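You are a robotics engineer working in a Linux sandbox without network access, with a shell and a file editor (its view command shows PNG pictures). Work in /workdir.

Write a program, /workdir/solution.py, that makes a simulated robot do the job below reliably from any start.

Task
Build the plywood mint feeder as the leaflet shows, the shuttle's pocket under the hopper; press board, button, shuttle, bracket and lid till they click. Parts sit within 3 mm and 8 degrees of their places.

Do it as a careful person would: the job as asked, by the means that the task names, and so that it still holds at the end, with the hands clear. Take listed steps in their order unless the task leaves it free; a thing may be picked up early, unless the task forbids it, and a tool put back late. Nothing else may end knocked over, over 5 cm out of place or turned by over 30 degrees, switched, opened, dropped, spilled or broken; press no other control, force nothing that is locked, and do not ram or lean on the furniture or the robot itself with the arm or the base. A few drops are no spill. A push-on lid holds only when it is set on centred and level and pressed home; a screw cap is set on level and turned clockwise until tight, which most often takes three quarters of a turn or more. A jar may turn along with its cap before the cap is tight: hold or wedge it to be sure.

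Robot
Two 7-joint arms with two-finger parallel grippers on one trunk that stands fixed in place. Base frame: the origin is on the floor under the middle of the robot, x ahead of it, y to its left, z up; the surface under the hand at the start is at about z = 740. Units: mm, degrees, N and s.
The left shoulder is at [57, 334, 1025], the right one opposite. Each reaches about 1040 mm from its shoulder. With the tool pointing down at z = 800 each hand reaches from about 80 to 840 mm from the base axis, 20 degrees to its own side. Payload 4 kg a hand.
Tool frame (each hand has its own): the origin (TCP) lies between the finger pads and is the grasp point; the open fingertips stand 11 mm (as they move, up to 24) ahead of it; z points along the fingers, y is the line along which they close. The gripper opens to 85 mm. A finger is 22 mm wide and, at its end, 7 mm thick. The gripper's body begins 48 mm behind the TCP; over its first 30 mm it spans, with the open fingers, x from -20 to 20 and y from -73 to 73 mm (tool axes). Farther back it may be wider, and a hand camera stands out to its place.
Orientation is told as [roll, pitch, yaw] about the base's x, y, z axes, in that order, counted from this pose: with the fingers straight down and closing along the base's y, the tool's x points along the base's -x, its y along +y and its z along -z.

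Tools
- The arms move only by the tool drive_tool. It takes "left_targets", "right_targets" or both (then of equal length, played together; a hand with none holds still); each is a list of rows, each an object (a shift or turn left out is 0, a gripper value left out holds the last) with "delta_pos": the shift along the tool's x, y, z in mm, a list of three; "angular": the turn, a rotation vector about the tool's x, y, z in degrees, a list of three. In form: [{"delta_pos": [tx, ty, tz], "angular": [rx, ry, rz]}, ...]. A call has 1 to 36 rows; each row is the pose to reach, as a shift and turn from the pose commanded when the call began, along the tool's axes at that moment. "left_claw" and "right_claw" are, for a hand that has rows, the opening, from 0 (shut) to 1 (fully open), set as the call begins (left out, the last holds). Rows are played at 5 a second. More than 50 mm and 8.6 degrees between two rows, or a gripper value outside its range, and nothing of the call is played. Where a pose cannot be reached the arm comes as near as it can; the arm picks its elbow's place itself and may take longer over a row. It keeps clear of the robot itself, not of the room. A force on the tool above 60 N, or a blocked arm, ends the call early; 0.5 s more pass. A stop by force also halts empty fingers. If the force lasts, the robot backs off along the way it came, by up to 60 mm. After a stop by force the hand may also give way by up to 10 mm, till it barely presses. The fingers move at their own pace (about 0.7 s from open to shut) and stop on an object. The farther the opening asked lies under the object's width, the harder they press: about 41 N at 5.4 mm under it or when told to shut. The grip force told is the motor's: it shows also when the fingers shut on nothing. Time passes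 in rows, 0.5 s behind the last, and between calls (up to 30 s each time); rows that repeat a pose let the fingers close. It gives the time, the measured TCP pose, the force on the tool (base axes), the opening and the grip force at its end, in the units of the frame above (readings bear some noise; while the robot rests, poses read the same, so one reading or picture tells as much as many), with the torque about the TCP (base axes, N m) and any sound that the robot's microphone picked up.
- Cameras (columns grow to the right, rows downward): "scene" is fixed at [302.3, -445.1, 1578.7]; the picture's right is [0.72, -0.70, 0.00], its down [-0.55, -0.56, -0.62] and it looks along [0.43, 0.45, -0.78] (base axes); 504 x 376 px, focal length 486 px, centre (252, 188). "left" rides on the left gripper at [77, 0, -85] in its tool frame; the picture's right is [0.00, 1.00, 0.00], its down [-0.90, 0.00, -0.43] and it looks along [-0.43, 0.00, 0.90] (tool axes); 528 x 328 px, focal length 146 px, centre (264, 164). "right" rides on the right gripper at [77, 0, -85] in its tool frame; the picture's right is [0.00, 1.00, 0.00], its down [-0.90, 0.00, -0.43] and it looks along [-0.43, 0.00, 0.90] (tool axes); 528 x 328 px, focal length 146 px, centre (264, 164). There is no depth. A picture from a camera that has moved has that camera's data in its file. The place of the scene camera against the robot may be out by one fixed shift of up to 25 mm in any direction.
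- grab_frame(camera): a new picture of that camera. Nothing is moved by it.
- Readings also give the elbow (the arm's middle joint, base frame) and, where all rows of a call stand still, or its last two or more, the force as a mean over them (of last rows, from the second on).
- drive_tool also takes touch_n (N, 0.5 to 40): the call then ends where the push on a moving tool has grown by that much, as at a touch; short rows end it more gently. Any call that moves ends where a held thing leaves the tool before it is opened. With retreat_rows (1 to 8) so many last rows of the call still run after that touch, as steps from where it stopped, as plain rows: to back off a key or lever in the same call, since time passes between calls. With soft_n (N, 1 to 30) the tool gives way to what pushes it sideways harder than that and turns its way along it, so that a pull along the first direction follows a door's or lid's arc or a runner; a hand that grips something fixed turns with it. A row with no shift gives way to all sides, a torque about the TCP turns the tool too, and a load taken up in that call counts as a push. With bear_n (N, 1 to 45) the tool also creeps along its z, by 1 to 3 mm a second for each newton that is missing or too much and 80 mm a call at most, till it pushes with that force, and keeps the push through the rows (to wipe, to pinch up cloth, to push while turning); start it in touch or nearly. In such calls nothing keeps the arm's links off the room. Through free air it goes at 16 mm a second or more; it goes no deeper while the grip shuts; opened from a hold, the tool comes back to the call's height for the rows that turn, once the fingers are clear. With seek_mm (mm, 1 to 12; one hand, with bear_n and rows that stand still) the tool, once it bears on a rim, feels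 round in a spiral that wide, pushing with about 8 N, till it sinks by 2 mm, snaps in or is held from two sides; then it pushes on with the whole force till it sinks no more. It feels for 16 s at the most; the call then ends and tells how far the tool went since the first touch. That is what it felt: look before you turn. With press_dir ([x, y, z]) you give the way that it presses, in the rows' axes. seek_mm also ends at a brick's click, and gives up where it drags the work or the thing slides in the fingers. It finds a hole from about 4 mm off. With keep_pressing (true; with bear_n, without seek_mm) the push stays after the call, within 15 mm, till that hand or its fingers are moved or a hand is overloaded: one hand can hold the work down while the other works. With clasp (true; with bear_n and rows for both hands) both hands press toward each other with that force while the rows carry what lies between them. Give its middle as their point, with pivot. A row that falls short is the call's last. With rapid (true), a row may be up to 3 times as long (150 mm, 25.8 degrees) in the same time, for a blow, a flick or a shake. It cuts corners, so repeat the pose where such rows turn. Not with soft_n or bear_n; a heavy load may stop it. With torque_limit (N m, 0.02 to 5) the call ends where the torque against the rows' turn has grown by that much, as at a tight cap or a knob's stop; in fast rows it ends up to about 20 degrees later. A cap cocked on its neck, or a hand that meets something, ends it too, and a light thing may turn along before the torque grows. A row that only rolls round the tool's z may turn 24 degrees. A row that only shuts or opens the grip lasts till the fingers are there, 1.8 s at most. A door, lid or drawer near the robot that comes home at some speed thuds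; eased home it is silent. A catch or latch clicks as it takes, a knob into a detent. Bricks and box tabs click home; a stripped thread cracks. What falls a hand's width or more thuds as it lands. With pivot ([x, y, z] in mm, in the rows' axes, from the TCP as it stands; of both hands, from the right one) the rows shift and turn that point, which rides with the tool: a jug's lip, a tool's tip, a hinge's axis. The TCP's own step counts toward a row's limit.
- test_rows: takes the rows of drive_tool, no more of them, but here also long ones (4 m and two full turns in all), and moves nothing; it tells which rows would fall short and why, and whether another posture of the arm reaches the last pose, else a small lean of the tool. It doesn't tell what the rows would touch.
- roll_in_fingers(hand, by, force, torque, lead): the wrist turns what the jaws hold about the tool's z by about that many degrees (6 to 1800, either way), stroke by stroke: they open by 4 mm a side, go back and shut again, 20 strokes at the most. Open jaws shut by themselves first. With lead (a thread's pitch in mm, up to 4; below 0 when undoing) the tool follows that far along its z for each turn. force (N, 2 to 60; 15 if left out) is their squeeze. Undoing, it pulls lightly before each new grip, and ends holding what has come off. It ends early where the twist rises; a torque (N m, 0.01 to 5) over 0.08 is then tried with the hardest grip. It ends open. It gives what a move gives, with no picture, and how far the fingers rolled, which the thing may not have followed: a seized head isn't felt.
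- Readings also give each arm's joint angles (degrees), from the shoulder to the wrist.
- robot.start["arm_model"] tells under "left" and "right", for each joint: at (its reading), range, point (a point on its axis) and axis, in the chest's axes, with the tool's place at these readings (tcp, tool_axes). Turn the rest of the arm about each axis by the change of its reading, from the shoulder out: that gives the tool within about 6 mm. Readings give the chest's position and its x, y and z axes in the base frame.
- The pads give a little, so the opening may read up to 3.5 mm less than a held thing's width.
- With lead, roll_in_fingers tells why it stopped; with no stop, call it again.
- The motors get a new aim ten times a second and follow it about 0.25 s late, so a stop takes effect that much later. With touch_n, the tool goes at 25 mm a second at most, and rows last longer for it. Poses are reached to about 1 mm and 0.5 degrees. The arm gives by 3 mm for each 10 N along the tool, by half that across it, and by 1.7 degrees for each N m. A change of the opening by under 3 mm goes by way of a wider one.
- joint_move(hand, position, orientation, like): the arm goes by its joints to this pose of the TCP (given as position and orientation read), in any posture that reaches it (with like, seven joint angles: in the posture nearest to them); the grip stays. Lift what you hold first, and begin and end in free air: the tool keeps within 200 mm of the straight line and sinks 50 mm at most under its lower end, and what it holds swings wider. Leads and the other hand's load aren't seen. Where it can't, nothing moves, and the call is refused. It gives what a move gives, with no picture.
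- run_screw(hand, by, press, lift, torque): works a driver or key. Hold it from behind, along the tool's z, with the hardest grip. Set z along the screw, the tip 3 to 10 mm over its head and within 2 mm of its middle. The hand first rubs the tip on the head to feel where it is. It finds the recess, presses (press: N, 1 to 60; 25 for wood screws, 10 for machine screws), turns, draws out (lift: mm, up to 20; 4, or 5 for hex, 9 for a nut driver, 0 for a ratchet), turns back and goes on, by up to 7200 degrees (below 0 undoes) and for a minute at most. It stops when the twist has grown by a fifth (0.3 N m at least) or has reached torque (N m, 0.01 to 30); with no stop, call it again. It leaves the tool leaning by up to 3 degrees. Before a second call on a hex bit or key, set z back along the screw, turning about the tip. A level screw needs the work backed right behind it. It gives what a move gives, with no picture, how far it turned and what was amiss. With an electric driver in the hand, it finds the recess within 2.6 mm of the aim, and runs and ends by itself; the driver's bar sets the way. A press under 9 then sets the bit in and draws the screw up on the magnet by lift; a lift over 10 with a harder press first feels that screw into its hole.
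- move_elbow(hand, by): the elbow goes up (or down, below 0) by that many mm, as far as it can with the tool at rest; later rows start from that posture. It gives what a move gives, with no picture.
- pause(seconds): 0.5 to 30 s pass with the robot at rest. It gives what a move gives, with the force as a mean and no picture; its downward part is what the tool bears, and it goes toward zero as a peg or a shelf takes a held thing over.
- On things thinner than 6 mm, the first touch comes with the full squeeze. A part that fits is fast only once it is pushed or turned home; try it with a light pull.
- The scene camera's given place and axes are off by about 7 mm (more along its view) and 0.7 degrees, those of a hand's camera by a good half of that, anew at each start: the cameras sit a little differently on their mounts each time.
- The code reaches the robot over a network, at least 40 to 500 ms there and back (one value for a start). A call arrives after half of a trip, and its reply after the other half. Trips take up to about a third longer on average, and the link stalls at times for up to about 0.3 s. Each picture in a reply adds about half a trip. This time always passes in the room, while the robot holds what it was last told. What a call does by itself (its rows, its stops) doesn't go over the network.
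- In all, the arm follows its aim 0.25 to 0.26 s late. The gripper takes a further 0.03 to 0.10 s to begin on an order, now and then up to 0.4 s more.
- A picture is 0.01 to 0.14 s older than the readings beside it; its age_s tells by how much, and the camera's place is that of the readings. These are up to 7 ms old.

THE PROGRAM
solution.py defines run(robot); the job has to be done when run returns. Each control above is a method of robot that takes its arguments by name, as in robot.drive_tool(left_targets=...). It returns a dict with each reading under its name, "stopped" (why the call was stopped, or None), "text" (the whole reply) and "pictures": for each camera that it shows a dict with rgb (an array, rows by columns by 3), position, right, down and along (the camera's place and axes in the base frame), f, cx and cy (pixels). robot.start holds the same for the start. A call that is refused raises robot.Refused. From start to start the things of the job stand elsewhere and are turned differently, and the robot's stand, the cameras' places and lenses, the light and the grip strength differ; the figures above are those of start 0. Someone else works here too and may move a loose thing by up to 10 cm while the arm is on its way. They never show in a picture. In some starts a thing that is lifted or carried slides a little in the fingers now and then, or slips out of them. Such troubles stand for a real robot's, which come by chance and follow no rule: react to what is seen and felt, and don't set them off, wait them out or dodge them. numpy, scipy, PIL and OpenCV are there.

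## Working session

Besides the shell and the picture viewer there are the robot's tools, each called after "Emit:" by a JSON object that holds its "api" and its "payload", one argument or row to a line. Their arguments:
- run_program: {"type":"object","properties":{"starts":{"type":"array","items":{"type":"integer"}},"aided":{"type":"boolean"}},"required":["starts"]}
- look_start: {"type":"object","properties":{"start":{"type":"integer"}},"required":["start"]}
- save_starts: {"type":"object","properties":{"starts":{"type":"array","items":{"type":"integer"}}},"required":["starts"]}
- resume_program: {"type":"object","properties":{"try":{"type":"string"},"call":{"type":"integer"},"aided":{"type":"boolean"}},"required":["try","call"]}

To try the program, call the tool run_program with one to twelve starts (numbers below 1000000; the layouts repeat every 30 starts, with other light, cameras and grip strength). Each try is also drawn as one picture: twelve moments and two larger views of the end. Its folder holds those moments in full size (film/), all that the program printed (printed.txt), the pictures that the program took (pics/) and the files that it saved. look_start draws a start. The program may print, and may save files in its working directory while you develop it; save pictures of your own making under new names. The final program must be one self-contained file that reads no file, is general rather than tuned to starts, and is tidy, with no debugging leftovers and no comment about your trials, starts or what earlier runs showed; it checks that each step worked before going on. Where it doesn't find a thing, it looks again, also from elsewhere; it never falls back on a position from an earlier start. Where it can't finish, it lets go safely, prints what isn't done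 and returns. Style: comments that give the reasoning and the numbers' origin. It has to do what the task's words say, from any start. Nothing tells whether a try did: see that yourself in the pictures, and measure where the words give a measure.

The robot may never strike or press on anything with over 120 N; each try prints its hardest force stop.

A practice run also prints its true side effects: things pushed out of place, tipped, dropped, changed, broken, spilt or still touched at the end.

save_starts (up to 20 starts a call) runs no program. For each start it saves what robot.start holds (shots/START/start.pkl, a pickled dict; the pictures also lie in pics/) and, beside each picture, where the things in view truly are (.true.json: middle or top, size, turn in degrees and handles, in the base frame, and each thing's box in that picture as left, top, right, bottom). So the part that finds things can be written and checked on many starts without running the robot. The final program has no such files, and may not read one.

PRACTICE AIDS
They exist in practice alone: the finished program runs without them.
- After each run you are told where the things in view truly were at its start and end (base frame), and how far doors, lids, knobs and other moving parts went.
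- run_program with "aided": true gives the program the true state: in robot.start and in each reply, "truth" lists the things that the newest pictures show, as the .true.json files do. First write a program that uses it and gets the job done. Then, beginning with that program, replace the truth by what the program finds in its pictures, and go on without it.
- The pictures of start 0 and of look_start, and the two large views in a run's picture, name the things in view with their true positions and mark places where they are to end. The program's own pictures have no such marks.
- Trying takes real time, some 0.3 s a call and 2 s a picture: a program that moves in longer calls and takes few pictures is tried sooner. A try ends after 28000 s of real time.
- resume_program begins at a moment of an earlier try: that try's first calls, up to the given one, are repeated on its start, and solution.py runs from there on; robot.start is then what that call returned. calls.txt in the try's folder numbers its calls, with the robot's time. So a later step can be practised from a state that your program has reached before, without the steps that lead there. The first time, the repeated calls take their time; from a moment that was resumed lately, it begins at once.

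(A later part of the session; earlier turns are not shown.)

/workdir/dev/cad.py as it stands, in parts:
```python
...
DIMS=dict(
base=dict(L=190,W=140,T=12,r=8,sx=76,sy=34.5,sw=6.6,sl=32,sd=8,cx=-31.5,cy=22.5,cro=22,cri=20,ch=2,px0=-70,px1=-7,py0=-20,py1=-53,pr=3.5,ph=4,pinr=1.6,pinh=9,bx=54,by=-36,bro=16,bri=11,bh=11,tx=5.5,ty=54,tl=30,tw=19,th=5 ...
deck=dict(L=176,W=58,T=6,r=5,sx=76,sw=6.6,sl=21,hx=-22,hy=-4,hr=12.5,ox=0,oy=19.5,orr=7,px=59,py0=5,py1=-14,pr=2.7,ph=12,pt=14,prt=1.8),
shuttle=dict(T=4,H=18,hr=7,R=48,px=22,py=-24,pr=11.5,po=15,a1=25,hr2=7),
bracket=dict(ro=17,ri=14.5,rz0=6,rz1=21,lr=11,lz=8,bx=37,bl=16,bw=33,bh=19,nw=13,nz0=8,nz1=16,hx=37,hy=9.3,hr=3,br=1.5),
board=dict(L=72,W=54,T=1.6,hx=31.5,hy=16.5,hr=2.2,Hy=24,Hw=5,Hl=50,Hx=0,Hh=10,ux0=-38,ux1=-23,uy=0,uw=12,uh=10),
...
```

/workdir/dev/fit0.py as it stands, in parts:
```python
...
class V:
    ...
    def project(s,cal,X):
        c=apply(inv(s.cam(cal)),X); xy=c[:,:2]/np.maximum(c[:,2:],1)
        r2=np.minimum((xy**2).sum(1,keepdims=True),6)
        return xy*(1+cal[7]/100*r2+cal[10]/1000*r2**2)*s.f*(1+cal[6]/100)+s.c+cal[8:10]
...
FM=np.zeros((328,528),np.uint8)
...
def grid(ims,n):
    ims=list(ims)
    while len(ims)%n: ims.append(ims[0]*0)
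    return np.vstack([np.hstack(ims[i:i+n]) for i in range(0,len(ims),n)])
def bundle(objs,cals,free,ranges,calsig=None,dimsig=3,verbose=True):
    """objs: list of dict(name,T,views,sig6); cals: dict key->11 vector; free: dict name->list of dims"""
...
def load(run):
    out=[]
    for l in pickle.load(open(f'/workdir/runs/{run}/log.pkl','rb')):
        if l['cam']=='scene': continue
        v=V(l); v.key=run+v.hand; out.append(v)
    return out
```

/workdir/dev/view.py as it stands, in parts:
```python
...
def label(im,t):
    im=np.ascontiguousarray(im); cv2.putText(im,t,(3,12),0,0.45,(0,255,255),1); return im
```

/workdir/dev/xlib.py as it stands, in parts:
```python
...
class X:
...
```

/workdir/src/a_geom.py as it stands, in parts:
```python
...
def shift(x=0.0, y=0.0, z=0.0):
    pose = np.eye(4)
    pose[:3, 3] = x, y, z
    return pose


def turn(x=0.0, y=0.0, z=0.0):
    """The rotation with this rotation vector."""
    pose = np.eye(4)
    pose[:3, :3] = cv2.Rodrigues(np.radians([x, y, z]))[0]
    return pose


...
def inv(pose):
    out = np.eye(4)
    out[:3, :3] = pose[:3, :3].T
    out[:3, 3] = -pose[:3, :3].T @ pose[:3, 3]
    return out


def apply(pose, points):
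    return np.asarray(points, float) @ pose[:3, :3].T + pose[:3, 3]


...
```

View /tmp/a.png

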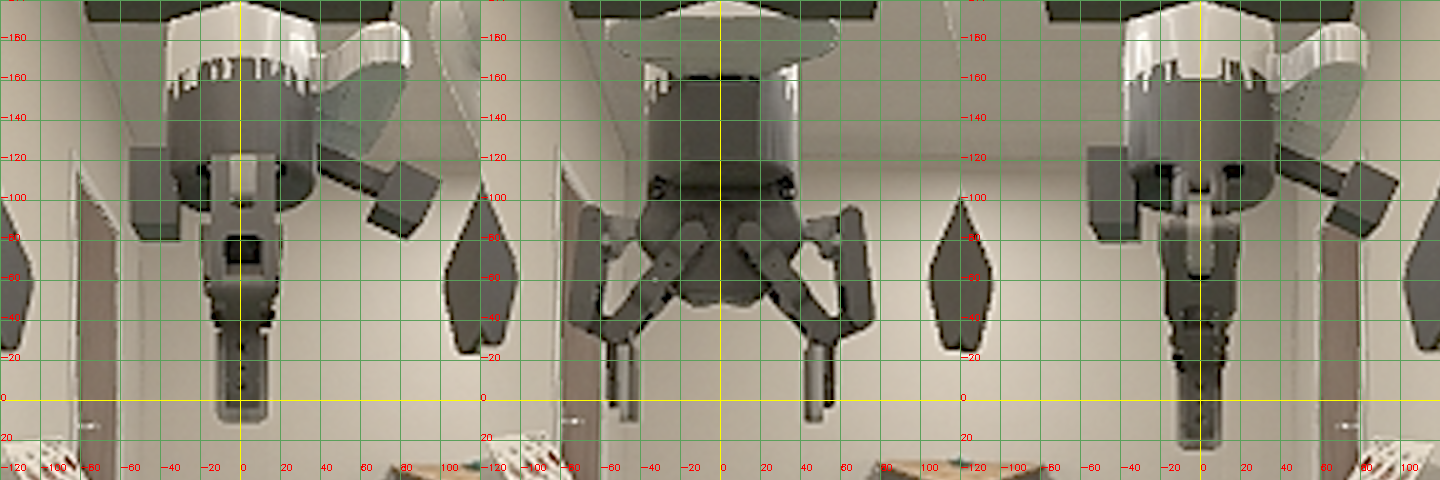

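View /tmp/b.png

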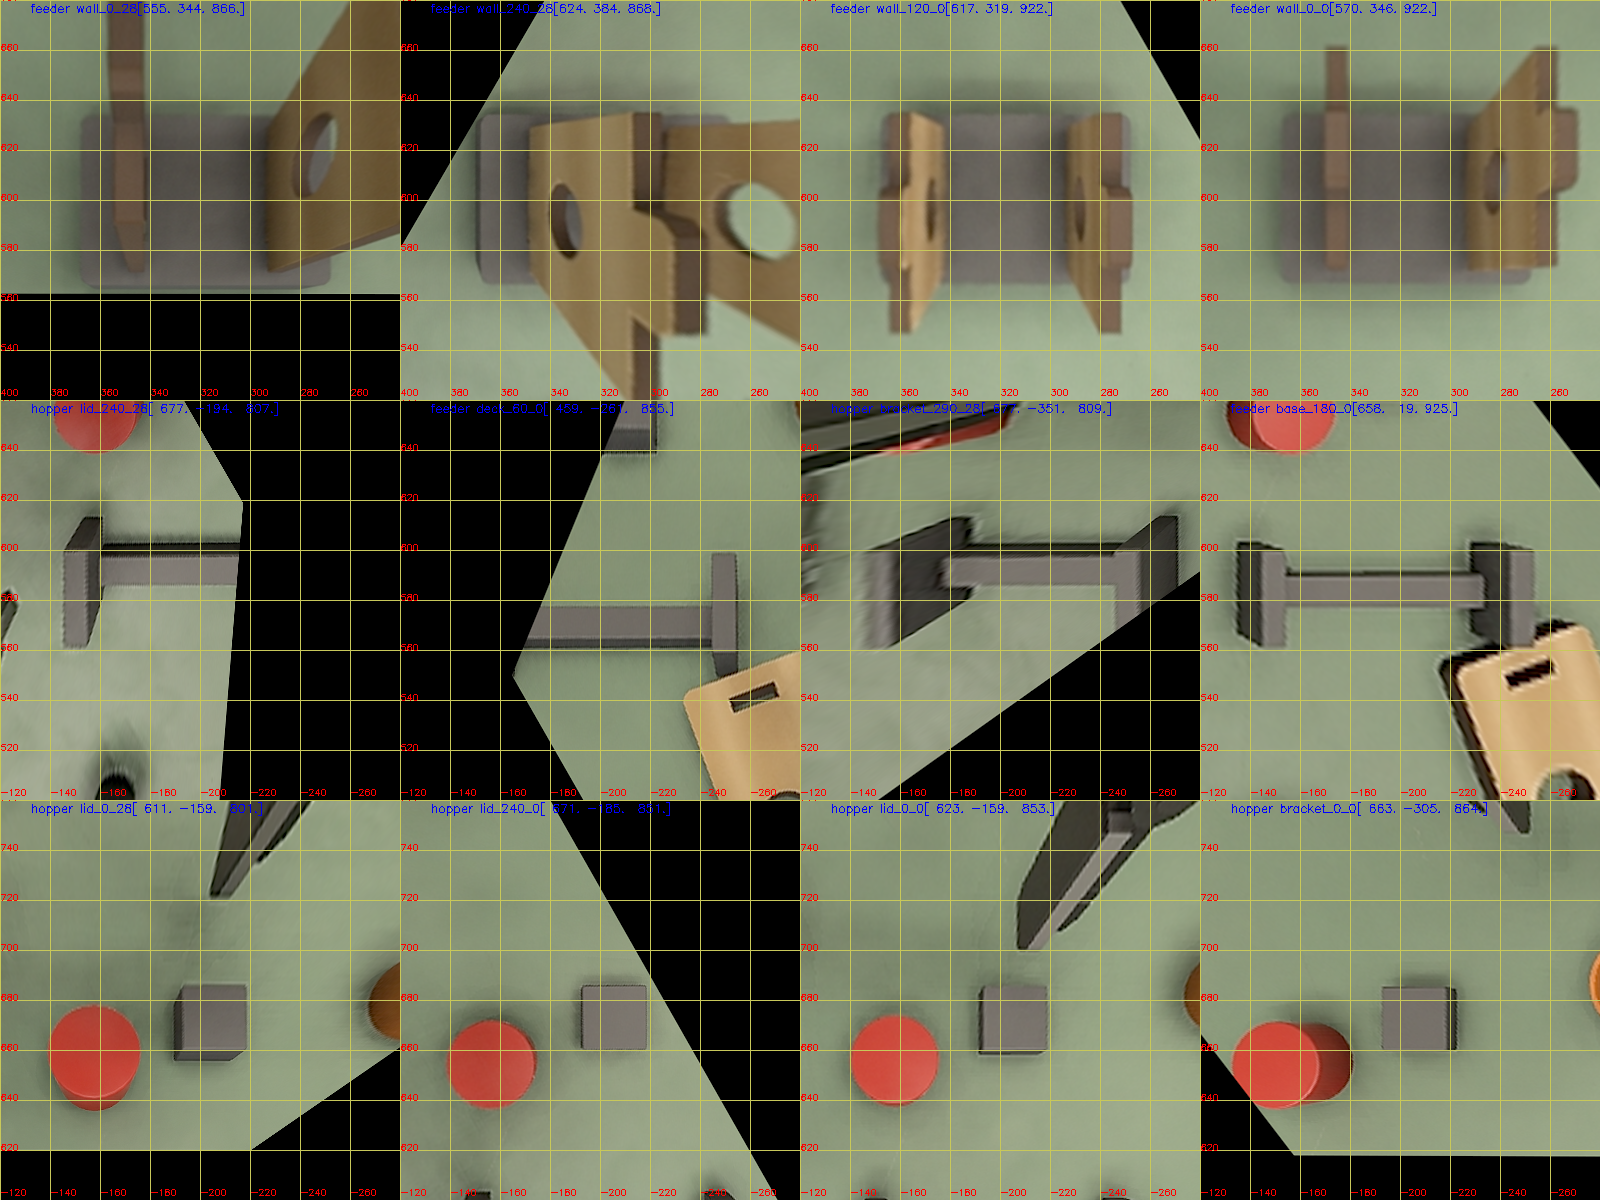

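```bash
cd /workdir; cat > /tmp/m3.py <<'E'
exec(open('/workdir/dev/fit0.py').read())
import sys; sys.path.insert(0,'/workdir/dev'); import view as VW
D,cals=pickle.load(open('/workdir/dev/m2.pkl','rb')); DIMS.update(D)
VS=load('007_start2'); cals={'007_start2right':cals['006_start2right'],'007_start2left':cals['006_start2left']}
sel=lambda *p:[v for v in VS if v.tag.startswith(p)]
DIMS['base'].update(td=11,cro=21.5,ch=2,ph=4)
o=[dict(name='base',T=shift(625.2,17.35,740)@turn(z=-89.6),views=sel('tower','posts','ring','socket'),sig=[5,5,.01,.01,.01,3])]
fix=[1e-4]*11
bundle(o,cals,{},[6,4,3],calsig=fix,verbose=False)
bundle(o,cals,{'base':[k for k in DIMS['base'] if k not in('L','W','sd')]},[3,3,2,2,2],calsig=fix)
T=o[0]['T']
def crop(v,c,half=45,s=4):
    uv=v.project(cals[v.key],np.array([c]))[0].astype(int)
    im=cv2.copyMakeBorder(v.rgb[:,:,::-1].astype('u1'),200,200,200,200,0)[200+uv[1]-half:200+uv[1]+half,200+uv[0]-half:200+uv[0]+half]
    im=(255*(im/255)**.7).astype('u1')
    return VW.label(cv2.resize(im,(360,360),interpolation=cv2.INTER_CUBIC),v.tag)
tw=apply(T,[5.5,53,55]); ims=[crop(v,tw) for v in sel('tower_-20_25','tower_-90')]
ims+=[crop(sel('posts_-20_25')[0],apply(T,[-69,-52,20]),20),crop(sel('posts_-100_25')[0],apply(T,[-69,-20,20]),20),crop(sel('socket_-20_25')[0],apply(T,[52,-36,22]),35)]
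ims+=[crop(sel('wallside2')[0],[520,200,890],50),crop(sel('wallback')[0],[551,286,753],45)]
V6=load('006_start2')
for v in V6: cals[v.key]=cals['007_start2'+v.hand]
b=[v for v in V6 if v.tag.startswith('feed button')]
ims+=[crop(v,[464,-161,750],28) for v in b[1:5]]
cv2.imwrite('/tmp/a.png',grid(ims,4))
E
python3 /tmp/m3.py
```

```text
base [620.91   14.726 740.019] -87.67 0.07 med res 0.147
007_start2right [ 0.118 -0.08   6.292  0.122 -0.007  0.134 -0.    -0.    -0.     0.    -0.   ] +- [0. 0. 0. 0. 0. 0. 0. 0. 0. 0. 0.]
007_start2left [-0.997 -1.086 -2.162 -0.067  0.1    0.23  -0.     0.    -0.     0.     0.   ] +- [0. 0. 0. 0. 0. 0. 0. 0. 0. 0. 0.]
base {'T': (14.96, 0.01), 'r': (7.92, 0.09), 'sx': (75.97, 0.02), 'sy': (33.9, 0.05), 'sw': (6.04, 0.03), 'sl': (32.33, 0.09), 'cx': (-30.21, 0.05), 'cy': (22.69, 0.06), 'cro': (21.17, 0.06), 'cri': (20.13, 0.05), 'ch': (2.61, 0.24), 'px0': (-68.98, 0.03), 'px1': (-6.93, 0.03), 'py0': (-20.03, 0.03), 'py1': (-52.05, 0.03), 'pr': (3.48, 0.02), 'ph': (3.78, 0.05), 'pinr': (1.16, 0.04), 'pinh': (8.42, 0.16), 'bx': (51.97, 0.03), 'by': (-36.05, 0.02), 'bro': (14.9, 0.01), 'bri': (10.91, 0.02), 'bh': (9.86, 0.03), 'tx': (5.54, 0.02), 'ty': (52.97, 0.02), 'tl': (28.83, 0.04), 'tw': (18.1, 0.04), 'th': (59.04, 0.04), 'tli': (25.82, 0.08), 'twi': (15.2, 0.11), 'td': (10.37, 0.09)}
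```

View /tmp/a.png

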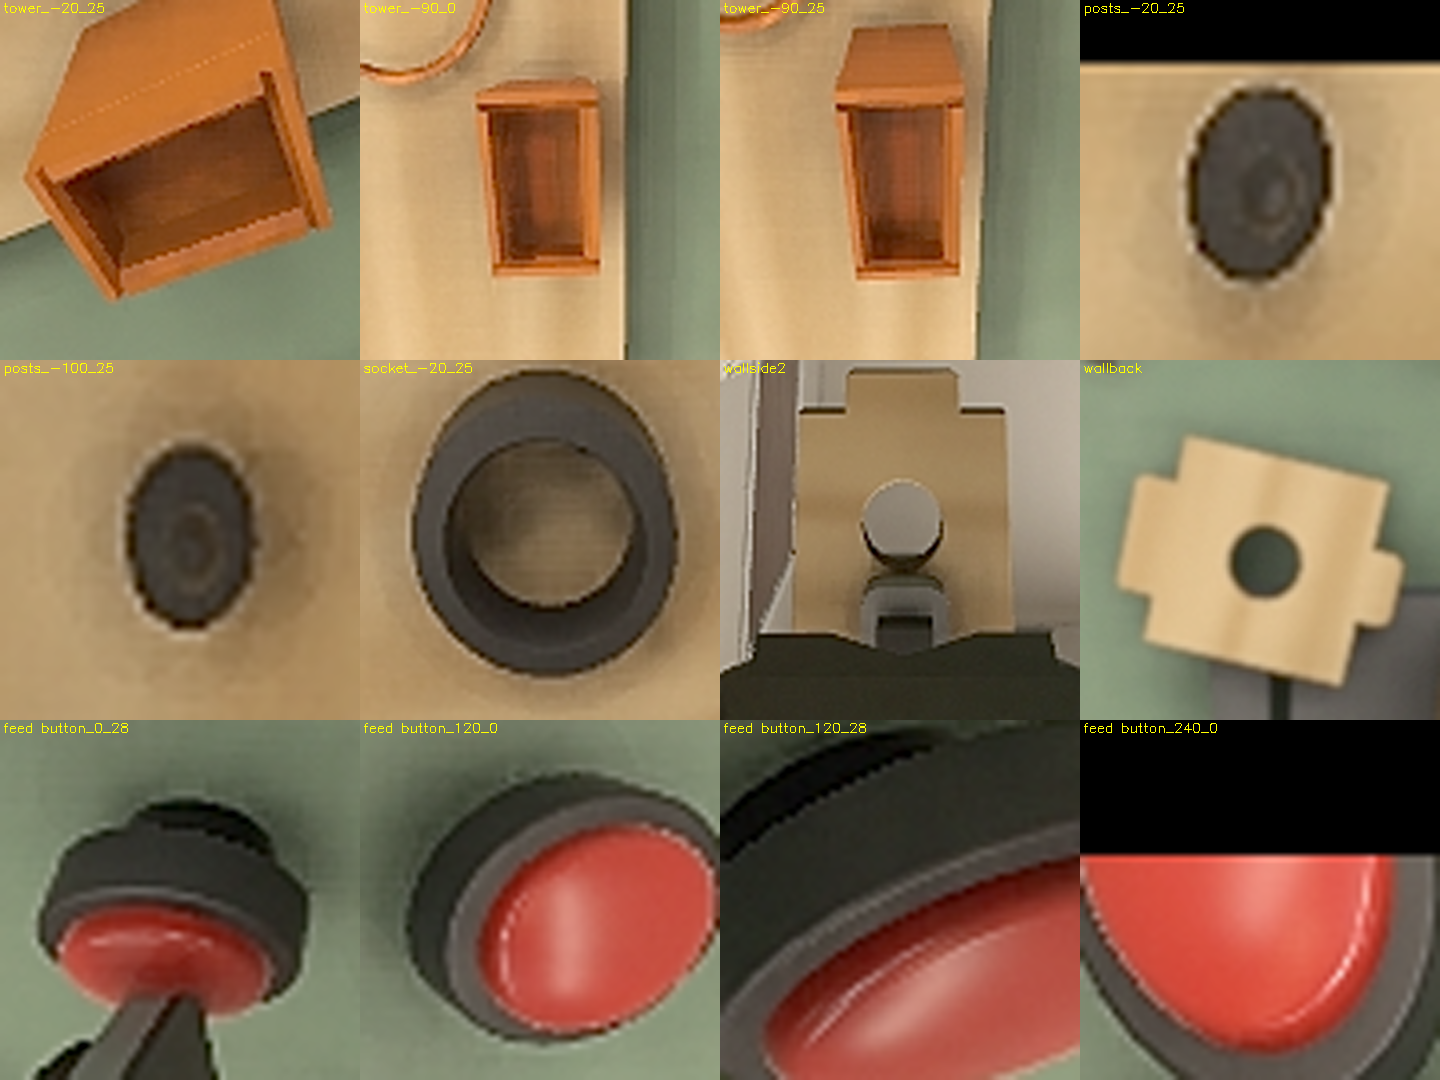

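```bash
cd /workdir; cat > /tmp/r.py <<'E'
exec(open('/workdir/dev/fit0.py').read())
D,cals=pickle.load(open('/workdir/dev/m2.pkl','rb'))
VS=load('007_start2'); cal=cals['006_start2right']; T=shift(620.91,14.726,740)@turn(z=-87.67)
from scipy.optimize import least_squares
for z in(16,17,18,19):
  out=[]
  for v in [v for v in VS if v.tag.startswith(('ring','posts','tower_-90','tower_-20_0'))]:
    a=np.radians(np.arange(0,360,4)); r=np.arange(15,27,.1); P=np.stack([-30+np.cos(a)[:,None]*r,22.5+np.sin(a)[:,None]*r,np.full((len(a),len(r)),z)],-1)
    uv=v.project(cal,apply(T,P.reshape(-1,3))).reshape(len(a),len(r),2).astype('f4')
    im=cv2.remap(v.rgb,uv[...,0],uv[...,1],cv2.INTER_LINEAR)+5
    o=np.log(im[...,0]/im[...,2]); o=np.maximum(o-np.median(o,1,keepdims=True)-.15,0); ok=(o.sum(1)>1)&(o[:,-8:].sum(1)<.1)
    if ok.sum()<50: continue
    rr=(o*r).sum(1)[ok]/o.sum(1)[ok]
    s=least_squares(lambda p:p[0]*np.cos(a[ok])+p[1]*np.sin(a[ok])+p[2]-rr,[0,0,20],loss='cauchy',f_scale=.2).x
    out.append(s+[-30,22.5,0])
  print(z,np.mean(out,0),np.std(out,0),len(out))
# ortho maps
ims=[]
for run in('008_start2','009_start0','009_start5','009_start16','009_start19','009_start10'):
    VS=load(run); X,Y=np.meshgrid(np.arange(1300,100,-3.),np.arange(780,-780,-3.),indexing='ij'); P=np.c_[X.ravel(),Y.ravel(),np.full(X.size,740)]
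    st=[]
    for v in VS:
        if v.tag[-1] not in '0123' or v.tag.startswith('hand'): continue
        uv=v.project(np.zeros(11),P).reshape(X.shape+(2,)).astype('f4'); im=cv2.remap(v.rgb,uv[...,0],uv[...,1],cv2.INTER_LINEAR); m=cv2.remap(1-FM,uv[...,0],uv[...,1],cv2.INTER_NEAREST)>0
        m&=apply(inv(v.nom),P)[:,2].reshape(X.shape)>20
        im[~m]=np.nan; st.append(im)
    im=np.nan_to_num(np.nanmedian(st,0)).astype('u1')[:,:,::-1].copy()
    for x in range(200,1300,200): cv2.putText(im,f'-{x}',(0,(1300-x)//3),0,.35,(0,0,255))
    for y in range(-600,700,200): cv2.putText(im,f'|{y}',((780-y)//3,395),0,.35,(0,0,255))
    ims.append(im)
cv2.imwrite('/tmp/a.png',grid(ims,3))
E
python3 /tmp/r.py 2>&1 | grep -v -i warn
```

```text
  im=np.nan_to_num(np.nanmedian(st,0)).astype('u1')[:,:,::-1].copy()
16 [-30.97   22.014  20.143] [0.138 0.139 0.081] 11
17 [-31.09   21.84   19.975] [0.287 0.446 0.049] 11
18 [-31.218  21.66   19.808] [0.464 0.789 0.042] 11
19 [-31.333  21.505  19.633] [0.633 1.096 0.07 ] 11
```

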